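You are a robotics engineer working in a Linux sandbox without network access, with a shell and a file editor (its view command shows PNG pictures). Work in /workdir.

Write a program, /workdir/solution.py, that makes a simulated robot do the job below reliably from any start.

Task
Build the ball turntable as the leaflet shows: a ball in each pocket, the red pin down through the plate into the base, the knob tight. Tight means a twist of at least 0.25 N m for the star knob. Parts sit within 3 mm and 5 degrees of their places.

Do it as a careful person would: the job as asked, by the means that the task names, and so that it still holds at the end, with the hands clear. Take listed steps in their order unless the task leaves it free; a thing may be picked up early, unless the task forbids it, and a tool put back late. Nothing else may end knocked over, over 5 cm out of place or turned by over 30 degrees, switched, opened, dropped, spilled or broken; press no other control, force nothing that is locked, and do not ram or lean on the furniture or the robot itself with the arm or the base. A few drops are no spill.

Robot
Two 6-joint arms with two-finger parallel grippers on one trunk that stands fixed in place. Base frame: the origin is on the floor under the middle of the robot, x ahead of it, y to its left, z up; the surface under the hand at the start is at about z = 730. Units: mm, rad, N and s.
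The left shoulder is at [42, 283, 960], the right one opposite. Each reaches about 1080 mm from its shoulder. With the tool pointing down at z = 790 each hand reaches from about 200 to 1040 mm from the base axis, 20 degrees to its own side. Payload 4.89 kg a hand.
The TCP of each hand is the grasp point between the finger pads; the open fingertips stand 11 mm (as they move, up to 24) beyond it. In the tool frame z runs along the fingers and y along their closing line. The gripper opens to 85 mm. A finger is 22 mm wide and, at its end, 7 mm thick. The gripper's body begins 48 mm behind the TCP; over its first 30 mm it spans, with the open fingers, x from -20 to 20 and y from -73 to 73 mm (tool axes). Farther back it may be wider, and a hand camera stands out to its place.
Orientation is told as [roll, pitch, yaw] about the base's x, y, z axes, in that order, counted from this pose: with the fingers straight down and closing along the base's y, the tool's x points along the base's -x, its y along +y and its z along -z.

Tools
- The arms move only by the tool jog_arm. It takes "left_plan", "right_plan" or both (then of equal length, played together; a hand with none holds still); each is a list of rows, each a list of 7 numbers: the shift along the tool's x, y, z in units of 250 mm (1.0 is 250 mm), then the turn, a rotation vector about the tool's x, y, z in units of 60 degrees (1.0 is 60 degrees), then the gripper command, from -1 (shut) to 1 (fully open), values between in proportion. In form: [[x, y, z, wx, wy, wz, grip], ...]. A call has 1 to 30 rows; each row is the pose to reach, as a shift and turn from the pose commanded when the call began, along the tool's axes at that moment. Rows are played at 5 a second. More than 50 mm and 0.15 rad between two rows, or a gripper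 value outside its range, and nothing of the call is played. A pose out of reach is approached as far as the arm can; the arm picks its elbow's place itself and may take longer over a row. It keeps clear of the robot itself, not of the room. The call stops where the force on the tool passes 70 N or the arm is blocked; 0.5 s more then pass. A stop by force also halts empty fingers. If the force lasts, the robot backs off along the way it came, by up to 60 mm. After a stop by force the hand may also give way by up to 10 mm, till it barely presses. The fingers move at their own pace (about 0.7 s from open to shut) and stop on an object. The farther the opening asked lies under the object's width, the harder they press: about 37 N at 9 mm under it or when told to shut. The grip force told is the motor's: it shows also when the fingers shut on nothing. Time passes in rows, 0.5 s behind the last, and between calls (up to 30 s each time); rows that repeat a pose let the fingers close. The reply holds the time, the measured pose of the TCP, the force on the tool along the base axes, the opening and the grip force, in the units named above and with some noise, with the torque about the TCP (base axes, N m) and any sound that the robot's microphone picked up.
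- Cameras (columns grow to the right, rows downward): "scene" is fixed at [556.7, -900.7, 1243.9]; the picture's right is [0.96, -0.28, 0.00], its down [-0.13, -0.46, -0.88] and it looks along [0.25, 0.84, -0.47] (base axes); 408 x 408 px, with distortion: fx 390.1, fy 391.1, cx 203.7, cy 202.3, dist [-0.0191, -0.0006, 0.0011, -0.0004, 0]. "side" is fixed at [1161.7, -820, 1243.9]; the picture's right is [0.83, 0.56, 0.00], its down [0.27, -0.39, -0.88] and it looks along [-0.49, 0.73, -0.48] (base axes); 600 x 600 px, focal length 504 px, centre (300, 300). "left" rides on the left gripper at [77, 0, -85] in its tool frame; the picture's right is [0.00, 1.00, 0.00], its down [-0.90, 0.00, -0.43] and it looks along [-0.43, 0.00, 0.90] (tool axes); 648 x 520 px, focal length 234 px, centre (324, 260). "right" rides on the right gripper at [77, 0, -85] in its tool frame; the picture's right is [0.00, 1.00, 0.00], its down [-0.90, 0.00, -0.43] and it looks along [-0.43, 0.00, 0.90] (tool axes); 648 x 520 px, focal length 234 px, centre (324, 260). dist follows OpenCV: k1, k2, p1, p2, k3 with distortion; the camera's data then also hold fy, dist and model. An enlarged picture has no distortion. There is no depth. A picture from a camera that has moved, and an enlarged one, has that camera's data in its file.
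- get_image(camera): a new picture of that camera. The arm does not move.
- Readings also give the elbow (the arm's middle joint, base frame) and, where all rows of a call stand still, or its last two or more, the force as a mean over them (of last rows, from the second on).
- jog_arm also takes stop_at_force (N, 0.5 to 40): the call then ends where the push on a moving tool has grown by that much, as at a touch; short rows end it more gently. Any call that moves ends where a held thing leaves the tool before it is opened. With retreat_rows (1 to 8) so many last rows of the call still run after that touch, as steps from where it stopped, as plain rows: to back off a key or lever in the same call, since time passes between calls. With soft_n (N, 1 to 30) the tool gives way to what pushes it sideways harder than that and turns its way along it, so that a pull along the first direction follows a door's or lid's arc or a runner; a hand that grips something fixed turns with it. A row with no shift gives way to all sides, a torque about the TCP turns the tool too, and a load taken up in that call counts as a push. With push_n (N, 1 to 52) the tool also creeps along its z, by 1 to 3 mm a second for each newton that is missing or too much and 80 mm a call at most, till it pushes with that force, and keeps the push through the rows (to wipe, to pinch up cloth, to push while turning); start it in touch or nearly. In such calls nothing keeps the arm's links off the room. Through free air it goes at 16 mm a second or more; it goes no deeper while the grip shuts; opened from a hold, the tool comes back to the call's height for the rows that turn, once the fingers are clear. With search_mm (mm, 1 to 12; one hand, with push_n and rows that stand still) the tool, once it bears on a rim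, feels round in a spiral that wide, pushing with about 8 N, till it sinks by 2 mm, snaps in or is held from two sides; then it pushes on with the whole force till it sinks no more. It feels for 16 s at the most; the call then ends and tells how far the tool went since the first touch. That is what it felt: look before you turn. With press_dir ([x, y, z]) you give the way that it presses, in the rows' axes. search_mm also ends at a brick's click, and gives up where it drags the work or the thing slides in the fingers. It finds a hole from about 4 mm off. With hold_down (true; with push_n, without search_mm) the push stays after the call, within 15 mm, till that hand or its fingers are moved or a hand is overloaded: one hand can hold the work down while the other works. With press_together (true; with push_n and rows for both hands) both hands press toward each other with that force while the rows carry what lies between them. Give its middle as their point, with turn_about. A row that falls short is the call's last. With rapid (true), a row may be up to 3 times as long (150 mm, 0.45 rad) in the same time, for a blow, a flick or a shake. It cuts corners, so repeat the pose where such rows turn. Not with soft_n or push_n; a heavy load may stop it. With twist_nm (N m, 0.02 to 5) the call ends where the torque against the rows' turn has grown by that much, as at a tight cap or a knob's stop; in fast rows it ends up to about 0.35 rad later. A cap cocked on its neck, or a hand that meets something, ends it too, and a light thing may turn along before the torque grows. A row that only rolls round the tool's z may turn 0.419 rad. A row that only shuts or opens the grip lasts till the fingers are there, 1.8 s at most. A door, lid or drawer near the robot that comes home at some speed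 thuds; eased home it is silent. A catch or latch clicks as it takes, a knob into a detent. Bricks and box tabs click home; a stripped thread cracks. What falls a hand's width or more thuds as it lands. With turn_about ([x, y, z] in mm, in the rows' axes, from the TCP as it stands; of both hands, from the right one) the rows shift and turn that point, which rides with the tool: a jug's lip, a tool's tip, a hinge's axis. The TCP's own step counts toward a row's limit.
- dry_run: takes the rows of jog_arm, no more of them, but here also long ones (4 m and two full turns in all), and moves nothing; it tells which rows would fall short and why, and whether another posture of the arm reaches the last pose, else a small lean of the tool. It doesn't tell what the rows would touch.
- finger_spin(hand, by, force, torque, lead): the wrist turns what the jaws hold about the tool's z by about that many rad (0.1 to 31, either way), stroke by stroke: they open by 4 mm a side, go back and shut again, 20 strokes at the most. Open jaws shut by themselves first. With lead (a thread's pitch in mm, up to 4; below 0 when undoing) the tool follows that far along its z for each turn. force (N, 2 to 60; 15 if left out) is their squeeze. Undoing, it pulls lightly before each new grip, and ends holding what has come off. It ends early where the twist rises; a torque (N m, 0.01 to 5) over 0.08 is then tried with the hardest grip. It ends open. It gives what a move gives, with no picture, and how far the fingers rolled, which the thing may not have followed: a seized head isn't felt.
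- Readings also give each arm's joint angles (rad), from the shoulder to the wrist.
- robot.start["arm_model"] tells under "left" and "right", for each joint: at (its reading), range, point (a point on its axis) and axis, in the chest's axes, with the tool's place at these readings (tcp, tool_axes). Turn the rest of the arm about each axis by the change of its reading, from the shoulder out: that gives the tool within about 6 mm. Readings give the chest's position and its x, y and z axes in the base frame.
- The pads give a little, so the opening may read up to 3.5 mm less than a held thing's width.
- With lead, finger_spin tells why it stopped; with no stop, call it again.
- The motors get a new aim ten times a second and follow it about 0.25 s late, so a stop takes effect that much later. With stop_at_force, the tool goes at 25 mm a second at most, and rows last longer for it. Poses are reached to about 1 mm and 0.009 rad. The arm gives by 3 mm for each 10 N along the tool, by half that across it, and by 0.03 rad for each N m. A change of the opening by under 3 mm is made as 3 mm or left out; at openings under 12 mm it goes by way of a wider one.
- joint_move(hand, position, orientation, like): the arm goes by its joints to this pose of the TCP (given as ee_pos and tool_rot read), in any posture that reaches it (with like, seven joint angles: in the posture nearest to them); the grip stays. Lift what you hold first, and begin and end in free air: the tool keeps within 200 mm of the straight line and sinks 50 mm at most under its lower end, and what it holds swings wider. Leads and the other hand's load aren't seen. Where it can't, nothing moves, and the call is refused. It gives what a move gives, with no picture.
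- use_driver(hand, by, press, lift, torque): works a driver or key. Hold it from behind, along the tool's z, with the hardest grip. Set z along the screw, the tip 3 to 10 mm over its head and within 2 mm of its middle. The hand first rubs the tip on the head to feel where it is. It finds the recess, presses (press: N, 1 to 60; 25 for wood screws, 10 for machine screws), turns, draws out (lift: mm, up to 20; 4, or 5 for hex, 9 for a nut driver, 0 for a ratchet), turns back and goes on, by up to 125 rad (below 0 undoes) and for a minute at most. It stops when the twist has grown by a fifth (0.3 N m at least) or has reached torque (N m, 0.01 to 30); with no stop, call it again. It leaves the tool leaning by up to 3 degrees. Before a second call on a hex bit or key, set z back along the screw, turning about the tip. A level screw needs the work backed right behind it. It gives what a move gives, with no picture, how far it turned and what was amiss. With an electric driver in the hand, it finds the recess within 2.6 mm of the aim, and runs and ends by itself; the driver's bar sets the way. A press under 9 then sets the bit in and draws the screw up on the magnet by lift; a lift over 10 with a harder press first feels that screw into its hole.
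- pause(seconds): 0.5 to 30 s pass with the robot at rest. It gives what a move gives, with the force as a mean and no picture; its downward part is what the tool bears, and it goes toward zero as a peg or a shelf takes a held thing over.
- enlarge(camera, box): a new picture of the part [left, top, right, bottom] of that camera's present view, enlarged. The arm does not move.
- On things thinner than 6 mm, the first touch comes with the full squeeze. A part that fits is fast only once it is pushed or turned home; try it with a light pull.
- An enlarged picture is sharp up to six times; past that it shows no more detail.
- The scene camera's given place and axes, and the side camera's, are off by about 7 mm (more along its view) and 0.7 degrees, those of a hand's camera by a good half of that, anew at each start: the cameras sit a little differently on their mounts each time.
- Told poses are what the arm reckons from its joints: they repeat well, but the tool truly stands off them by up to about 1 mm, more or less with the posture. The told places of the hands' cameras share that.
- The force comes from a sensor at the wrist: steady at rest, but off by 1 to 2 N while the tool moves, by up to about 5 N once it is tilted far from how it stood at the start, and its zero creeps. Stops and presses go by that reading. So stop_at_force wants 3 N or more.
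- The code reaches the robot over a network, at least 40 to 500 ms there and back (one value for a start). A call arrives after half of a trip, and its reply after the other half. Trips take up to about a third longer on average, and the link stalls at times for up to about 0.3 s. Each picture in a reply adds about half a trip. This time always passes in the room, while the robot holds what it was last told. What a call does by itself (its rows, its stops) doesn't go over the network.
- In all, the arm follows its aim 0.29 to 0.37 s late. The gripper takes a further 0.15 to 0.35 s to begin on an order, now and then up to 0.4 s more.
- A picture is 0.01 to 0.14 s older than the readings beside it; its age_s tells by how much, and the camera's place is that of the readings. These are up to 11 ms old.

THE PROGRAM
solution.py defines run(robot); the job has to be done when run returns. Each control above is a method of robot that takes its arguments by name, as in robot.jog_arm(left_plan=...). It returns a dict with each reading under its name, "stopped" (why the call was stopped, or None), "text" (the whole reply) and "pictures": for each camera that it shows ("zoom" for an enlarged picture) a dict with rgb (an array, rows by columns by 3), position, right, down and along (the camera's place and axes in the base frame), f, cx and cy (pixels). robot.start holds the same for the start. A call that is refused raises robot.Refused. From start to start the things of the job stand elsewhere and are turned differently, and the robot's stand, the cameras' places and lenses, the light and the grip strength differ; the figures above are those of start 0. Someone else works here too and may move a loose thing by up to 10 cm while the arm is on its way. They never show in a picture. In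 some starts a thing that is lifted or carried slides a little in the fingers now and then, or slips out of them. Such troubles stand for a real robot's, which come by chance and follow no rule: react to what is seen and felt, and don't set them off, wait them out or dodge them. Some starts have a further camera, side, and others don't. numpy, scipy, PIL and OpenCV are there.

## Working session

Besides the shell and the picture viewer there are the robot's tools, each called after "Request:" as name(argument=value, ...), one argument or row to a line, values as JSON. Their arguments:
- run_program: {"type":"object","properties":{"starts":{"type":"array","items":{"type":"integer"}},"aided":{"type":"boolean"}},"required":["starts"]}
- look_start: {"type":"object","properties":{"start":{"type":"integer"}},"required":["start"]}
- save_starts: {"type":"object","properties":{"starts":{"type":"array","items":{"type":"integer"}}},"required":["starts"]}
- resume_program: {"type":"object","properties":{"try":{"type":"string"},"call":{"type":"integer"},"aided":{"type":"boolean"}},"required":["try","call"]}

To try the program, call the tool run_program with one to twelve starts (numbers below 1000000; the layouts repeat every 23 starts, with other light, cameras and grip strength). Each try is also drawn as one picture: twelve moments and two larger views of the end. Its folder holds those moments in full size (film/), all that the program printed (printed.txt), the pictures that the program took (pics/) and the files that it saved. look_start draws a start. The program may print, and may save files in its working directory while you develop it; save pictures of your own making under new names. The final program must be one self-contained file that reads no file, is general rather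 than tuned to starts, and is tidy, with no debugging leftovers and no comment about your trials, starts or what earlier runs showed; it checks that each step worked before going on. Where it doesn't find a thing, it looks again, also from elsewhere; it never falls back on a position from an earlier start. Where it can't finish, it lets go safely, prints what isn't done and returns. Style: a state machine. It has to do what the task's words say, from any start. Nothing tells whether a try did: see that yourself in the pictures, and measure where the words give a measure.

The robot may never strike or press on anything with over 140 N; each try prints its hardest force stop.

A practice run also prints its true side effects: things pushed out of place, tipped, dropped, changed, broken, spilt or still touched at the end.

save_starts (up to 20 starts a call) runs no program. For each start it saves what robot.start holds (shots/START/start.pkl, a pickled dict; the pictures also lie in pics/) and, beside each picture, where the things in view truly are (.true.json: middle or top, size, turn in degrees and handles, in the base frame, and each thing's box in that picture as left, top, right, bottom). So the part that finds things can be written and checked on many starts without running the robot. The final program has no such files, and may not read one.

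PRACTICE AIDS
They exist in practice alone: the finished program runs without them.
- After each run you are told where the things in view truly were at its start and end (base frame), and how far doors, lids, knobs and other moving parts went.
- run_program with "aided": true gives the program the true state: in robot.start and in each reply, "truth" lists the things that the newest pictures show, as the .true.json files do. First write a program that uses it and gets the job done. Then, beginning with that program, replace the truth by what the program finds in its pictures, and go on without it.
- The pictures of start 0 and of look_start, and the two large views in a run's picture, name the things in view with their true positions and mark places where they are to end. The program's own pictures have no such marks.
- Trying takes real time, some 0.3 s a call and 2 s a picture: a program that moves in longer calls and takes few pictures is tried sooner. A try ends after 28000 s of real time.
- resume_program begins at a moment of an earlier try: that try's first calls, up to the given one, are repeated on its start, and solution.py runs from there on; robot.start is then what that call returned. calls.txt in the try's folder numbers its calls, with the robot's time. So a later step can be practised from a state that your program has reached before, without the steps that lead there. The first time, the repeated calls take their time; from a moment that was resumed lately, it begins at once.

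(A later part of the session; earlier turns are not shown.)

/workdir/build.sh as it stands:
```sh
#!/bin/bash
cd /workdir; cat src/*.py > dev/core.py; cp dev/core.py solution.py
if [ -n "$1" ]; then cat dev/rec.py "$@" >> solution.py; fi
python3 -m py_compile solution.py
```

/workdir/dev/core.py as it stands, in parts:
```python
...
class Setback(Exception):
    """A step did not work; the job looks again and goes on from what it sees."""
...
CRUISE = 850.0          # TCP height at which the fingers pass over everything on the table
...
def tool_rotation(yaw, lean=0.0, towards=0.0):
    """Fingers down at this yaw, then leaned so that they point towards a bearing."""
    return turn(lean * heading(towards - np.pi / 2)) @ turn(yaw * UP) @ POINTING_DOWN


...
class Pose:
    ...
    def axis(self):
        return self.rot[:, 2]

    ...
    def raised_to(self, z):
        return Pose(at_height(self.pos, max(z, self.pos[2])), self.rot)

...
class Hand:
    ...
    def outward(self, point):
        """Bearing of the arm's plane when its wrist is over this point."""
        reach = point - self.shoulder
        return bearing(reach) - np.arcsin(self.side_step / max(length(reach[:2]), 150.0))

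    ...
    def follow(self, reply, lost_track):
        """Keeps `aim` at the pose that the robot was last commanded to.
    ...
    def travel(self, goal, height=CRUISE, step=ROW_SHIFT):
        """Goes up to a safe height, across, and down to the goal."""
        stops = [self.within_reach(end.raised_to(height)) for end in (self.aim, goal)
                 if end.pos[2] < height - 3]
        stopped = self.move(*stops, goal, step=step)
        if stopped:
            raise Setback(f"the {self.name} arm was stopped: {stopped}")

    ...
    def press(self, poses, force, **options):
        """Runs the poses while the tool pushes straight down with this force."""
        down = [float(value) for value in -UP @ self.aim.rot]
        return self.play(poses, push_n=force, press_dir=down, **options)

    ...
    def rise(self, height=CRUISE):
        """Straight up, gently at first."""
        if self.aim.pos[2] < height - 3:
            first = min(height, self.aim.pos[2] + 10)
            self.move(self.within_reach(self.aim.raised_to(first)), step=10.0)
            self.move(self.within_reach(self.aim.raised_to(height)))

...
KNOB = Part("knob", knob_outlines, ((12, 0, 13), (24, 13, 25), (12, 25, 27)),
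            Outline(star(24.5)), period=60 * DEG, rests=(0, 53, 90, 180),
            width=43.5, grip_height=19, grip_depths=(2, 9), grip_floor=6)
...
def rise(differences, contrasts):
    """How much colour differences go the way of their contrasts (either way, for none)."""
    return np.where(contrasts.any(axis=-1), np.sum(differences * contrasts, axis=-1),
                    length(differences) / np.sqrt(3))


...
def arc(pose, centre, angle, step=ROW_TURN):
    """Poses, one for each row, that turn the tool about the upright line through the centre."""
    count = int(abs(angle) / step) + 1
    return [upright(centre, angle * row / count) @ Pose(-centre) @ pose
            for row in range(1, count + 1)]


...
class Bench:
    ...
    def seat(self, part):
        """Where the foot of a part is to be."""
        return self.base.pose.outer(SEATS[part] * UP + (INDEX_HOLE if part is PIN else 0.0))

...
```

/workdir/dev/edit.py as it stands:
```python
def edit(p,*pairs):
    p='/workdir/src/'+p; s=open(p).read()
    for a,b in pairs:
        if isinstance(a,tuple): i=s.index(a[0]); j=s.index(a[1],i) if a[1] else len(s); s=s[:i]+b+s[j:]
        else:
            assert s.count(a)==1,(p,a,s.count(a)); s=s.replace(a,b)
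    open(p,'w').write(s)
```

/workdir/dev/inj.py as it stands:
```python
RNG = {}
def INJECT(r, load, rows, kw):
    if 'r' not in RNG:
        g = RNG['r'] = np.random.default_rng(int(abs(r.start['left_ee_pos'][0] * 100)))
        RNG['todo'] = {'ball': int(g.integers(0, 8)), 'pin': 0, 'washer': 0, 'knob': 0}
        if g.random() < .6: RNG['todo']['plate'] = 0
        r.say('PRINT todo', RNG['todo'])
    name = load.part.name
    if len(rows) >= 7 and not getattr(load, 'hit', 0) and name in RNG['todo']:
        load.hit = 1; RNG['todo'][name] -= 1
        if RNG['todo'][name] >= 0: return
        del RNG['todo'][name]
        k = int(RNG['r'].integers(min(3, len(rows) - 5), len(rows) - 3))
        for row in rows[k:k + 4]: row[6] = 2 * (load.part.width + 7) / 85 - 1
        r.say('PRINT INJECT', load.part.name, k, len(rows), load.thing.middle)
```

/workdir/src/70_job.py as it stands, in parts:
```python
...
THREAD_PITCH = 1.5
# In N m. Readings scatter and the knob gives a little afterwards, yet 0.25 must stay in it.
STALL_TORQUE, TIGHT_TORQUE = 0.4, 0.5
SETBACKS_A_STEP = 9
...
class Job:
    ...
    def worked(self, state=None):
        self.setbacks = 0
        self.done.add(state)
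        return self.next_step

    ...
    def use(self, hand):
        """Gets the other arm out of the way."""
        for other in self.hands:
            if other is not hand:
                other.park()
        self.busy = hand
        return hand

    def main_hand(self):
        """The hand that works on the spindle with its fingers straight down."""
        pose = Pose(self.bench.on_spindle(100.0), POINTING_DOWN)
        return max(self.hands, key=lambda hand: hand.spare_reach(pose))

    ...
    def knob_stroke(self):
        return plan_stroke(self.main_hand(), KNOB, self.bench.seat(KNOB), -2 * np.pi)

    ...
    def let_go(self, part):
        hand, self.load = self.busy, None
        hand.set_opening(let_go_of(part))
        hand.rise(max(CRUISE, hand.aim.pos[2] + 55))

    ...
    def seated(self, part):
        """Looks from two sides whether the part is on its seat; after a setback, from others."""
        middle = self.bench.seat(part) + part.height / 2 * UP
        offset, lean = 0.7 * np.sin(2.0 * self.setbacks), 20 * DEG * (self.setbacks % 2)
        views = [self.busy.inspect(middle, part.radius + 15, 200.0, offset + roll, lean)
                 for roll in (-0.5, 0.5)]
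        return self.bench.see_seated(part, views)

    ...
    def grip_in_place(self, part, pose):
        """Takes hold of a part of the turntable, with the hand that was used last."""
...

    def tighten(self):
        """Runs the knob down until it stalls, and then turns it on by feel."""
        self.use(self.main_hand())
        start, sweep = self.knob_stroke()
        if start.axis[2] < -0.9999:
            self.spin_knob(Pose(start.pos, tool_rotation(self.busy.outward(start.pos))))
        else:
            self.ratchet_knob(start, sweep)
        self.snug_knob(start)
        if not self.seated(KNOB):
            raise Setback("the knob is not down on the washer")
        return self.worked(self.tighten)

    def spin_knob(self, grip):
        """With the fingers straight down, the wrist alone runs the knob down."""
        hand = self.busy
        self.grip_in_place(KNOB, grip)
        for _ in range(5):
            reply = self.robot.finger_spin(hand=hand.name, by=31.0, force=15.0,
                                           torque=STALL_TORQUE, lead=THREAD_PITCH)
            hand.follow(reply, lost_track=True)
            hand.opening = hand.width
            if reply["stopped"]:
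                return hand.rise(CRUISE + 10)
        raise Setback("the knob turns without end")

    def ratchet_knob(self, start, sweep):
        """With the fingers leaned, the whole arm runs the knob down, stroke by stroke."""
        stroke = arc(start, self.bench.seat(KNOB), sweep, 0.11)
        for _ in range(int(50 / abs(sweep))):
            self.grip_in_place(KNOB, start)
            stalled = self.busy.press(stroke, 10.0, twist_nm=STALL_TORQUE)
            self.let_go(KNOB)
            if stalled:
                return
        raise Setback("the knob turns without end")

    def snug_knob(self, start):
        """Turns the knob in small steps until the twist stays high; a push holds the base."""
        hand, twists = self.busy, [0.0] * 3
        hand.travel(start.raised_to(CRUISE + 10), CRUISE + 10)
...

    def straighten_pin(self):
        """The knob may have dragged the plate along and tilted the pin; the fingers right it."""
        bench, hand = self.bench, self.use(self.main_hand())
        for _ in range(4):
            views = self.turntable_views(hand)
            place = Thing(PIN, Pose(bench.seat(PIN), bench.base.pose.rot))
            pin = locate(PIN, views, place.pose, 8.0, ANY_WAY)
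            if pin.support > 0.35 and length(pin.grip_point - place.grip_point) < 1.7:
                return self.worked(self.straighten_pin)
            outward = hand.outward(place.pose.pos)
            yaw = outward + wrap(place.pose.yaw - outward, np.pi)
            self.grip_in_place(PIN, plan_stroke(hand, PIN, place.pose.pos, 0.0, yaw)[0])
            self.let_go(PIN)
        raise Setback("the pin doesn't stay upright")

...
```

```bash
cd /workdir && head -26 runs/038_start35/log.txt | sed 's/.press_dir.: \[[^]]*\]//' | cut -c1-290; for d in runs/016_* runs/032_*; do echo $d $(tail -1 $d/log.txt | grep -o "('knob[^)]*)") $(tail -1 $d/log.txt | grep -o "('plate[^)]*)") $(grep -h finger_spin $d/log.txt | grep -o "rolled: [0-9.]*" | tr '\n' ' '); done
```

```text
# STATE tighten 296
297 502.0  {'left': 19} [848.8, 6.3, 859.4] [-0.002, -0.006, -0.325] F [-0.9, -0.5, 0.2] M [0.07, -0.13, 0.01] w 78.1 0.0 
298 504.4  {'left': 8, 'stop_at_force': 5.0} [849.5, 6.6, 828.1] [-0.002, -0.007, -0.326] F [-0.4, 0.2, 0.6] M [-0.04, -0.05, 0.0] w 78.1 0.0 
299 506.5  {'left': 4} [849.7, 7.1, 828.5] [-0.001, -0.002, -0.327] F [-0.7, 0.0, 0.3] M [0.07, -0.1, 0.01] w 44.8 25.3 
300 575.5 finger_spin {'hand': 'left', 'by': 31.0, 'force': 15.0, 'torque': 0.4, 'lead': 1.5} [849.5, 6.4, 825.3] [-0.002, -0.002, -2.939] F [-0.7, 0.0, -0.1] M [-0.01, -0.09, 0.0] w 65.1 0.1  fingers rolled: 18.326 strokes: 7
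# MOVED star knob [850.0, 8.0, 813.0] -110.0 0 last [850.   8. 817.]
301 637.4 finger_spin {'hand': 'left', 'by': 31.0, 'force': 15.0, 'torque': 0.4, 'lead': 1.5} [849.5, 7.3, 824.1] [-0.009, -0.002, -0.979] F [-1.0, 0.2, -0.4] M [-0.02, -0.12, 0.0] w 65.5 0.0 the twist at the wrist rose to the torque asked for fingers rolled: 11.257 strokes: 6
302 638.8  {'left': 3} [849.5, 7.1, 833.9] [-0.009, -0.002, -0.979] F [-1.2, 0.4, -0.7] M [-0.06, -0.14, 0.0] w 65.5 0.0 
303 640.0  {'left': 2} [849.4, 7.3, 858.8] [-0.009, -0.002, -0.979] F [-0.8, 0.4, -1.0] M [-0.04, -0.11, -0.01] w 65.5 0.1 
304 644.7  {'left': 20} [849.4, 7.2, 859.2] [0.0, 0.0, 1.756] F [-0.8, 0.1, -0.1] M [-0.02, -0.09, 0.0] w 65.5 0.1 
305 646.1  {'left': 3} [849.8, 6.4, 858.8] [0.0, -0.002, 2.026] F [-1.1, 0.5, -0.5] M [-0.07, -0.14, 0.0] w 65.5 0.1 
306 647.7  {'left': 2} [849.8, 6.4, 858.8] [0.0, -0.002, 2.026] F [-1.2, 0.3, -0.4] M [-0.03, -0.16, 0.0] w 77.7 0.1 
307 650.0  {'left': 8, 'stop_at_force': 5.0} [848.9, 6.3, 828.1] [0.0, -0.002, 2.026] F [-1.1, 0.4, 0.0] M [-0.05, -0.15, 0.02] w 77.7 0.0 
308 652.4  {'left': 4} [849.5, 6.6, 828.5] [-0.002, 0.0, 2.026] F [1.6, 0.7, 0.5] M [-0.05, -0.19, -0.01] w 43.7 24.5 
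309 653.8  {'left': 3, 'push_n': 10.0, } [849.5, 6.6, 828.5] [-0.002, 0.0, 1.958] F [0.6, 1.8, 11.1] M [-0.1, 0.1, 0.4] w 43.7 24.9 
# MOVED index pin [785.0, 11.0, 771.0] -139.0 8 last [785.   8. 770.]
310 655.1  {'left': 3, 'push_n': 10.0, } [849.4, 6.6, 828.4] [-0.002, 0.002, 1.881] F [-0.4, 2.4, 10.4] M [-0.04, -0.03, 0.48] w 43.7 24.8 
311 656.5  {'left': 3, 'push_n': 10.0, } [849.3, 6.7, 828.4] [-0.003, 0.003, 1.81] F [-0.5, 1.8, 9.4] M [-0.08, 0.0, 0.6] w 44.0 24.8 
312 657.9  {'left': 3, 'push_n': 10.0, } [849.4, 6.4, 828.1] [-0.003, 0.007, 1.73] F [-2.6, 0.7, 9.5] M [-0.01, 0.14, 0.66] w 44.0 24.8 
313 660.7  {'left': 4} [849.4, 6.4, 828.1] [-0.003, 0.007, 1.733] F [-1.0, 0.5, 0.4] M [-0.05, -0.13, 0.0] w 53.6 0.0 
314 662.0  {'left': 3} [849.6, 6.5, 832.2] [-0.003, 0.007, 1.707] F [-1.4, 0.6, -0.7] M [-0.08, -0.18, -0.01] w 53.6 0.1 
315 663.4  {'left': 3} [849.6, 6.2, 883.7] [-0.003, 0.007, 1.707] F [-1.2, 0.4, -0.3] M [-0.06, -0.14, 0.0] w 53.6 0.2 
316 668.2  {'left': 20} [850.5, 4.7, 909.4] [-0.002, 0.002, -0.829] F [-1.1, 0.6, -0.7] M [-0.07, -0.13, -0.01] w 53.6 0.0 
317 enlarge seated<tighten<EXPERIMENT [342s]
318 671.0  {'left': 9} [851.1, 7.2, 909.6] [0.002, 0.004, 0.169] F [-1.1, 0.8, -0.6] M [-0.11, -0.14, -0.01] w 53.6 0.1 
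319 enlarge seated<tighten<EXPERIMENT [345s]
runs/016_start100 ('knob', [850.0, 57.0, 810.0], 157.0, 0) ('plate', [851.0, 57.0, 781.0], -89.0, 0) rolled: 15.533 rolled: 14.294
runs/016_start101 ('knob', [850.0, -43.0, 810.0], -82.0, 0) ('plate', [849.0, -42.0, 781.0], -90.0, 0) rolled: 15.533 rolled: 14.364
runs/016_start102 ('knob', [850.0, -93.0, 810.0], -76.0, 0) ('plate', [850.0, -93.0, 781.0], -91.0, 0) rolled: 15.533 rolled: 15.708 rolled: 0.489
runs/016_start103 ('knob', [849.0, 58.0, 810.0], 7.0, 0) ('plate', [850.0, 57.0, 781.0], -90.0, 0) rolled: 15.533 rolled: 14.312
runs/016_start92 ('knob', [850.0, -92.0, 810.0], 129.0, 0) ('plate', [850.0, -93.0, 781.0], -91.0, 0) rolled: 15.533 rolled: 14.277
runs/016_start93 ('knob', [850.0, -93.0, 810.0], -174.0, 0) ('plate', [850.0, -93.0, 781.0], -90.0, 0) rolled: 15.533 rolled: 14.277
runs/016_start94 ('knob', [850.0, 58.0, 810.0], -144.0, 0) ('plate', [850.0, 57.0, 781.0], -90.0, 0) rolled: 15.533 rolled: 14.294
runs/016_start95 ('knob', [850.0, -42.0, 810.0], 49.0, 0) ('plate', [850.0, -43.0, 781.0], -90.0, 0) rolled: 15.533 rolled: 14.364
runs/016_start96 ('knob', [850.0, -92.0, 810.0], 67.0, 0) ('plate', [850.0, -93.0, 781.0], -89.0, 0) rolled: 15.533 rolled: 14.294
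runs/016_start97 ('knob', [850.0, -93.0, 810.0], -24.0, 0) ('plate', [850.0, -93.0, 781.0], -91.0, 0) rolled: 15.533 rolled: 14.347
runs/016_start98 ('knob', [850.0, -42.0, 810.0], -111.0, 0) ('plate', [850.0, -42.0, 781.0], -88.0, 0) rolled: 15.533 rolled: 14.277
runs/016_start99 ('knob', [850.0, 57.0, 810.0], -143.0, 0) ('plate', [851.0, 57.0, 781.0], -89.0, 0) rolled: 15.533 rolled: 14.277
runs/032_start35 ('knob', [850.0, 8.0, 810.0], -60.0, 0) ('plate', [850.0, 7.0, 781.0], -91.0, 0) rolled: 18.326 rolled: 11.589
runs/032_start38 ('knob', [900.0, 8.0, 810.0], -40.0, 0) ('plate', [900.0, 7.0, 781.0], -90.0, 0)
runs/032_start43 ('knob', [772.0, 146.0, 810.0], -50.0, 0) ('plate', [772.0, 146.0, 781.0], -44.0, 0) rolled: 18.326 rolled: 11.711
```

```bash
cd /workdir && python3 - <<'E'
import sys; sys.path.insert(0,'dev')
from edit import edit
edit('70_job.py',(("    def tighten(","    def straighten_pin("),'''    def tighten(self):
        self.use(self.main_hand())
        start, sweep = self.knob_stroke()
        if start.axis[2] < -0.9999:
            self.spin_knob(Pose(start.pos, tool_rotation(self.busy.outward(start.pos))))
        else:
            self.ratchet_knob(start, sweep)
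            self.snug_knob(start)
        if not self.seated(KNOB):
            raise Setback("the knob is not down on the washer")
        return self.worked(self.tighten)

    def spin_knob(self, grip):
        """With the fingers straight down, the wrist alone turns the knob tight."""
        hand = self.busy
        self.grip_in_place(KNOB, grip)
        for _ in range(5):
            reply = self.robot.finger_spin(hand=hand.name, by=31.0, force=15.0,
                                           torque=TIGHT_TORQUE, lead=THREAD_PITCH)
            hand.follow(reply, lost_track=True)
            hand.opening = hand.width
            if reply["stopped"]:
                break
        hand.rise(CRUISE + 10)
        if "torque asked" not in (reply["stopped"] or ""):
            raise Setback(f"the knob doesn't come tight: {reply['stopped']}")

    def ratchet_knob(self, start, sweep):
        """With the fingers leaned, the whole arm runs the knob down until a stroke stalls."""
        stroke = arc(start, self.bench.seat(KNOB), sweep, 0.11)
        for _ in range(int(50 / abs(sweep))):
            self.grip_in_place(KNOB, start)
            stalled = self.busy.press(stroke, 10.0, twist_nm=FIRM_TORQUE)
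            self.let_go(KNOB)
            if stalled:
                return
        raise Setback("the knob turns without end")

    def snug_knob(self, start):
        """Turns the knob on in small steps until the twist stays high; a push holds the base."""
        hand, twists, most = self.busy, [0.0] * 3, 0.0
        hand.travel(start.raised_to(CRUISE + 10), CRUISE + 10)
        idle = hand.twist
        self.grip_in_place(KNOB, start)
        for _ in range(13):
            hand.press(arc(hand.aim, self.bench.seat(KNOB), -0.08) * 3, 10.0)
            twists.append(hand.twist - idle)
            most = max(most, np.mean(twists[-4:]))
            if most > (FIRM_TORQUE + TIGHT_TORQUE) / 2:
                break
        self.let_go(KNOB)
        if most < FIRM_TORQUE:
            raise Setback(f"the knob takes only {most:.2f} N m")

'''),
("STALL_TORQUE, TIGHT_TORQUE = 0.4, 0.5","FIRM_TORQUE, TIGHT_TORQUE = 0.4, 0.6"))
E
./build.sh; awk 'length>100' solution.py; python3 -m pyflakes solution.py 2>&1 | head; cp -r src src_039; wc solution.py
```

```text
python3.13: No module named pyflakes
 2096 10801 93882 solution.py
```

```bash
cd /workdir && ./build.sh dev/inj.py dev/hook.py && cat dev/ev.sh dev/ev2.sh
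```

```text
#!/bin/bash
# events of runs
for d in "$@"; do echo "== $d $(grep -c . runs/$d/calls.txt)"; grep -E '^# (PRINT|SLID|MOVED)' runs/$d/log.txt | grep -Ev 'MOVED steel ball \[(8[0-9][0-9]).0, [-0-9.]*, 7(59|60)|MOVED ball cage \[8[45]|MOVED (thrust washer|star knob) \[8[45]..., [-0-9.]*, (79|8)|SLID knob.* \[8[45]..., [-0-9.]*, 8[123]|MOVED index pin \[78' | cut -c3-170 | uniq -c | head -${N:-14}; done
#!/bin/bash
for d in "$@"; do echo "== $d"; grep -E '^# (PRINT|STATE (nudge|set_down)|loose)' runs/$d/log.txt | python3 -c "
import sys,re,ast
last=None
for l in sys.stdin:
    l=l[2:].strip()
    if l.startswith('loose'):
        L=ast.literal_eval(l[6:].replace('np.float64','')); L=[x for x in L if x[3]>0 or x[1][2] not in (730,746) or (x[0]=='washer' and x[1][2]!=746)]
        if not L: continue
        l='  found '+str(L)
    l=l.replace('PRINT ','')
    if 'todo' in l or \"don't hold\" in l and 'INJECT' in (last or ''): last=l; continue
    last=l; print(l[:130])
" | uniq -c | cut -c6- | head -${N:-30}; done
```

Request:
run_program(
  starts=[115,118,121,141],
  aided=true,
)

```text
start 115: the program ran to its end; ended at 1995 s after 998 calls; force stops 0; side effects: turn ball5 on the floor; picture: runs/039_start115/film.png
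truly, at the start (base frame, mm): ball cage middle [707.0, 87.0, 739.0], turned 8.0 degrees; steel ball middle [599.0, -295.0, 740.0], turned -1.0 degrees; steel ball middle [706.0, -27.0, 740.0], turned 142.0 degrees; steel ball middle [781.0, -413.0, 740.0], turned -150.0 degrees; steel ball middle [632.0, -116.0, 740.0], turned 65.0 degrees; steel ball middle [660.0, -158.0, 740.0], turned -80.0 degrees; steel ball middle [763.0, -458.0, 740.0], turned 72.0 degrees; steel ball middle [929.0, -398.0, 740.0], turned -89.0 degrees; steel ball middle [845.0, -378.0, 740.0], turned -158.0 degrees; turntable plate middle [879.0, 107.0, 742.0], turned 79.0 degrees; thrust washer middle [978.0, -214.0, 748.0], turned 19.0 degrees; index pin middle [947.0, -331.0, 759.0], turned 84.0 degrees; star knob middle [997.0, -59.0, 743.0], turned -117.0 degrees; ball holder middle [770.0, -268.0, 735.0], turned -90.0 degrees; turntable base middle [850.0, -92.0, 768.0], turned -90.0 degrees
truly, at the end (base frame, mm): ball cage middle [851.0, -93.0, 759.0], turned -5.0 degrees; steel ball middle [882.0, -67.0, 760.0], turned 65.0 degrees; steel ball middle [891.0, -97.0, 760.0], turned 134.0 degrees; steel ball middle [820.0, -119.0, 760.0], turned -128.0 degrees; steel ball middle [877.0, -125.0, 760.0], turned 147.0 degrees; steel ball middle [-2150.0, -934.0, 10.0], turned -90.0 degrees; steel ball middle [825.0, -61.0, 760.0], turned 82.0 degrees; steel ball middle [854.0, -52.0, 760.0], turned -165.0 degrees; steel ball middle [847.0, -134.0, 760.0], turned -111.0 degrees; turntable plate middle [879.0, 107.0, 742.0], turned 79.0 degrees; thrust washer middle [978.0, -214.0, 748.0], turned 19.0 degrees; index pin middle [947.0, -331.0, 759.0], turned 84.0 degrees; star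 knob middle [997.0, -59.0, 743.0], turned -117.0 degrees; ball holder middle [770.0, -268.0, 735.0], turned -90.0 degrees

start 118: the program ran to its end; ended at 1362 s after 654 calls; force stops 0; side effects: none; picture: runs/039_start118/film.png
truly, at the start (base frame, mm): ball cage middle [651.0, 128.0, 739.0], turned -169.0 degrees; steel ball middle [672.0, -113.0, 740.0], turned 62.0 degrees; steel ball middle [758.0, -324.0, 740.0], turned -127.0 degrees; steel ball middle [648.0, -26.0, 740.0], turned 53.0 degrees; steel ball middle [624.0, -108.0, 740.0], turned -46.0 degrees; steel ball middle [936.0, -336.0, 740.0], turned -55.0 degrees; steel ball middle [972.0, -20.0, 740.0], turned -45.0 degrees; steel ball middle [638.0, -202.0, 740.0], turned 23.0 degrees; steel ball middle [853.0, -399.0, 740.0], turned -17.0 degrees; turntable plate middle [853.0, 141.0, 742.0], turned -175.0 degrees; thrust washer middle [907.0, -191.0, 748.0], turned 5.0 degrees; index pin middle [969.0, -124.0, 759.0], turned 62.0 degrees; star knob middle [716.0, -51.0, 743.0], turned 126.0 degrees; ball holder middle [770.0, -218.0, 735.0], turned -90.0 degrees; pin block middle [910.0, -221.0, 745.0], turned -85.0 degrees
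truly, at the end (base frame, mm): ball cage middle [850.0, -43.0, 759.0], turned -135.0 degrees; steel ball middle [820.0, -14.0, 759.0], turned 171.0 degrees; steel ball middle [809.0, -44.0, 759.0], turned 71.0 degrees; steel ball middle [849.0, -1.0, 759.0], turned 41.0 degrees; steel ball middle [891.0, -42.0, 759.0], turned -63.0 degrees; steel ball middle [851.0, -84.0, 759.0], turned 159.0 degrees; steel ball middle [879.0, -13.0, 759.0], turned 93.0 degrees; steel ball middle [879.0, -71.0, 759.0], turned 161.0 degrees; steel ball middle [822.0, -72.0, 759.0], turned -41.0 degrees; turntable plate middle [850.0, -43.0, 781.0], turned -90.0 degrees; thrust washer middle [850.0, -42.0, 795.0], turned -43.0 degrees; index pin middle [785.0, -43.0, 769.0], turned -138.0 degrees; star knob middle [850.0, -43.0, 810.0], turned 71.0 degrees; ball holder middle [770.0, -217.0, 735.0], turned -90.0 degrees

start 121: the program ran to its end; ended at 1158 s after 545 calls; force stops 0; side effects: none; picture: runs/039_start121/film.png
truly, at the start (base frame, mm): ball cage middle [714.0, 151.0, 739.0], turned -177.0 degrees; steel ball middle [980.0, -154.0, 740.0], turned -20.0 degrees; steel ball middle [732.0, 42.0, 740.0], turned 119.0 degrees; steel ball middle [629.0, -199.0, 740.0], turned 30.0 degrees; steel ball middle [976.0, -35.0, 740.0], turned -176.0 degrees; steel ball middle [904.0, -351.0, 740.0], turned -151.0 degrees; steel ball middle [928.0, -149.0, 740.0], turned -107.0 degrees; steel ball middle [1002.0, -361.0, 740.0], turned 155.0 degrees; steel ball middle [1041.0, -253.0, 740.0], turned -149.0 degrees; turntable plate middle [900.0, 167.0, 742.0], turned 19.0 degrees; thrust washer middle [910.0, -220.0, 748.0], turned 8.0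 degrees; index pin middle [778.0, -325.0, 759.0], turned 103.0 degrees; star knob middle [644.0, 24.0, 743.0], turned -16.0 degrees; ball holder middle [770.0, -218.0, 735.0], turned -90.0 degrees; pin block middle [914.0, -249.0, 745.0], turned -82.0 degrees
truly, at the end (base frame, mm): ball cage middle [851.0, -43.0, 759.0], turned 127.0 degrees; steel ball middle [883.0, -19.0, 759.0], turned -142.0 degrees; steel ball middle [875.0, -76.0, 759.0], turned 175.0 degrees; steel ball middle [817.0, -68.0, 759.0], turned 60.0 degrees; steel ball middle [891.0, -50.0, 759.0], turned 170.0 degrees; steel ball middle [810.0, -37.0, 759.0], turned 173.0 degrees; steel ball middle [844.0, -84.0, 759.0], turned -129.0 degrees; steel ball middle [826.0, -11.0, 759.0], turned 87.0 degrees; steel ball middle [857.0, -3.0, 759.0], turned -7.0 degrees; turntable plate middle [851.0, -43.0, 781.0], turned -88.0 degrees; thrust washer middle [851.0, -43.0, 795.0], turned 85.0 degrees; index pin middle [786.0, -44.0, 769.0], turned 10.0 degrees; star knob middle [851.0, -43.0, 810.0], turned 5.0 degrees; ball holder middle [771.0, -218.0, 735.0], turned -90.0 degrees

start 141: the program ran to its end; ended at 1156 s after 601 calls; force stops 0; side effects: none; picture: runs/039_start141/film.png
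truly, at the start (base frame, mm): ball cage middle [651.0, 128.0, 739.0], turned -169.0 degrees; steel ball middle [672.0, -113.0, 740.0], turned 62.0 degrees; steel ball middle [758.0, -324.0, 740.0], turned -127.0 degrees; steel ball middle [648.0, -26.0, 740.0], turned 53.0 degrees; steel ball middle [624.0, -108.0, 740.0], turned -46.0 degrees; steel ball middle [936.0, -336.0, 740.0], turned -55.0 degrees; steel ball middle [972.0, -20.0, 740.0], turned -45.0 degrees; steel ball middle [638.0, -202.0, 740.0], turned 23.0 degrees; steel ball middle [853.0, -399.0, 740.0], turned -17.0 degrees; turntable plate middle [853.0, 141.0, 742.0], turned -175.0 degrees; thrust washer middle [907.0, -191.0, 748.0], turned 5.0 degrees; index pin middle [969.0, -124.0, 759.0], turned 62.0 degrees; star knob middle [716.0, -51.0, 743.0], turned 126.0 degrees; ball holder middle [770.0, -218.0, 735.0], turned -90.0 degrees; pin block middle [910.0, -221.0, 745.0], turned -85.0 degrees; turntable base middle [850.0, -42.0, 768.0], turned -90.0 degrees
truly, at the end (base frame, mm): ball cage middle [851.0, -43.0, 759.0], turned -139.0 degrees; steel ball middle [823.0, -12.0, 759.0], turned 172.0 degrees; steel ball middle [810.0, -41.0, 759.0], turned 69.0 degrees; steel ball middle [853.0, -2.0, 759.0], turned 30.0 degrees; steel ball middle [891.0, -45.0, 759.0], turned -75.0 degrees; steel ball middle [849.0, -84.0, 759.0], turned 161.0 degrees; steel ball middle [881.0, -16.0, 759.0], turned 81.0 degrees; steel ball middle [878.0, -74.0, 759.0], turned -139.0 degrees; steel ball middle [821.0, -70.0, 759.0], turned -39.0 degrees; turntable plate middle [850.0, -42.0, 781.0], turned -91.0 degrees; thrust washer middle [850.0, -42.0, 795.0], turned -67.0 degrees; index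 pin middle [785.0, -42.0, 769.0], turned -171.0 degrees; star knob middle [850.0, -43.0, 810.0], turned 65.0 degrees; ball holder middle [770.0, -218.0, 735.0], turned -90.0 degrees
```

```bash
cd /workdir && N=40 dev/ev2.sh 039_start115 039_start118 039_start121 039_start141; grep -n "INJECT\|MOVED steel" runs/039_start115/log.txt | head -20 | cut -c1-160
```

```text
== 039_start115
 1 INJECT ball 7 14 [ 658.6 -158.1  746.6]
 9 take: no ball in sight
 1 Not done: fit the ball, count balls, fit the plate, line up holes, fit the pin, fit the washer, fit the knob, tighten, straighten 
== 039_start118
 1 INJECT ball 5 13 [ 671.8 -113.1  747.3]
 1 INJECT plate 4 8 [852.  140.8 749.2]
 1 INJECT pin 7 12 [ 968.  -125.3  767. ]
 1   found [('pin', [859, -81, 785], 0.8, 89.8)]
 1 INJECT washer 5 15 [ 906.  -191.3  756.5]
 1   found [('washer', [893, -169, 734], 0.85, 15.2)]
 1 take: the fingers met something over the washer
 1   found [('washer', [893, -169, 735], 0.85, 15.1)]
 1 INJECT knob 4 20 [716.2 -51.4 751. ]
 1 The turntable is built.
== 039_start121
 1 INJECT ball 7 16 [1041.6 -253.1  747. ]
 1 INJECT pin 4 15 [ 779.4 -325.3  766. ]
 1   found [('pin', [786, -293, 734], 0.86, 67.9)]
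 1 fit_pin: the right arm was stopped: stopped in row 5 (right hand): the held thing left the tool; the commanded pose is now the mea
 1   found [('pin', [786, -287, 742], 0.77, 83.7)]
 1 INJECT washer 3 14 [ 911.2 -220.3  756.6]
 1 INJECT knob 10 20 [645.8  23.9 751.1]
 1 The turntable is built.
== 039_start141
 1 INJECT ball 9 13 [ 637.5 -202.1  747.6]
 1 INJECT plate 4 8 [851.8 140.6 748.5]
 1 INJECT pin 6 12 [ 968.9 -124.4  766.6]
 1   found [('pin', [873, -88, 782], 0.87, 84.5)]
 1 INJECT washer 5 14 [ 907.2 -191.9  754.9]
 1   found [('washer', [890, -153, 733], 0.83, 10.5)]
 1 INJECT knob 13 20 [716.9 -50.6 751.6]
 1   found [('knob', [763, -118, 756], 0.78, 179.7)]
 1 STATE set_down 528
 1 The turntable is built.
100:# MOVED steel ball [891.0, -97.0, 760.0] 134.0 0 last 
122:# MOVED steel ball [876.0, -124.0, 760.0] 141.0 0 last 
138:# PRINT INJECT ball 7 14 [ 658.6 -158.1  746.6]
141:# MOVED steel ball [-45.0, -341.0, 24.0] -56.0 19 last 
145:# MOVED steel ball [-759.0, -542.0, 10.0] -95.0 159 last 
147:# MOVED steel ball [-1248.0, -680.0, 10.0] -54.0 25 last 
149:# MOVED steel ball [-1573.0, -772.0, 10.0] -92.0 154 last 
152:# MOVED steel ball [-2113.0, -924.0, 10.0] -54.0 24 last 
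154:# MOVED steel ball [-2150.0, -934.0, 10.0] -90.0 149 last 
260:# MOVED steel ball [882.0, -67.0, 760.0] 65.0 1 last 
282:# MOVED steel ball [847.0, -134.0, 760.0] -111.0 0 last 
304:# MOVED steel ball [854.0, -52.0, 760.0] -165.0 5 last 
326:# MOVED steel ball [820.0, -119.0, 760.0] -128.0 1 last 
348:# MOVED steel ball [825.0, -61.0, 760.0] 82.0 0 last 
```

```bash
cd /workdir && ./build.sh && grep -c "Recorder\|INJECT\|pickle\|open(" solution.py; md5sum solution.py
```

```text
0
9206ea1ca2cc5313687dc999ac4fb8c1  solution.py
```

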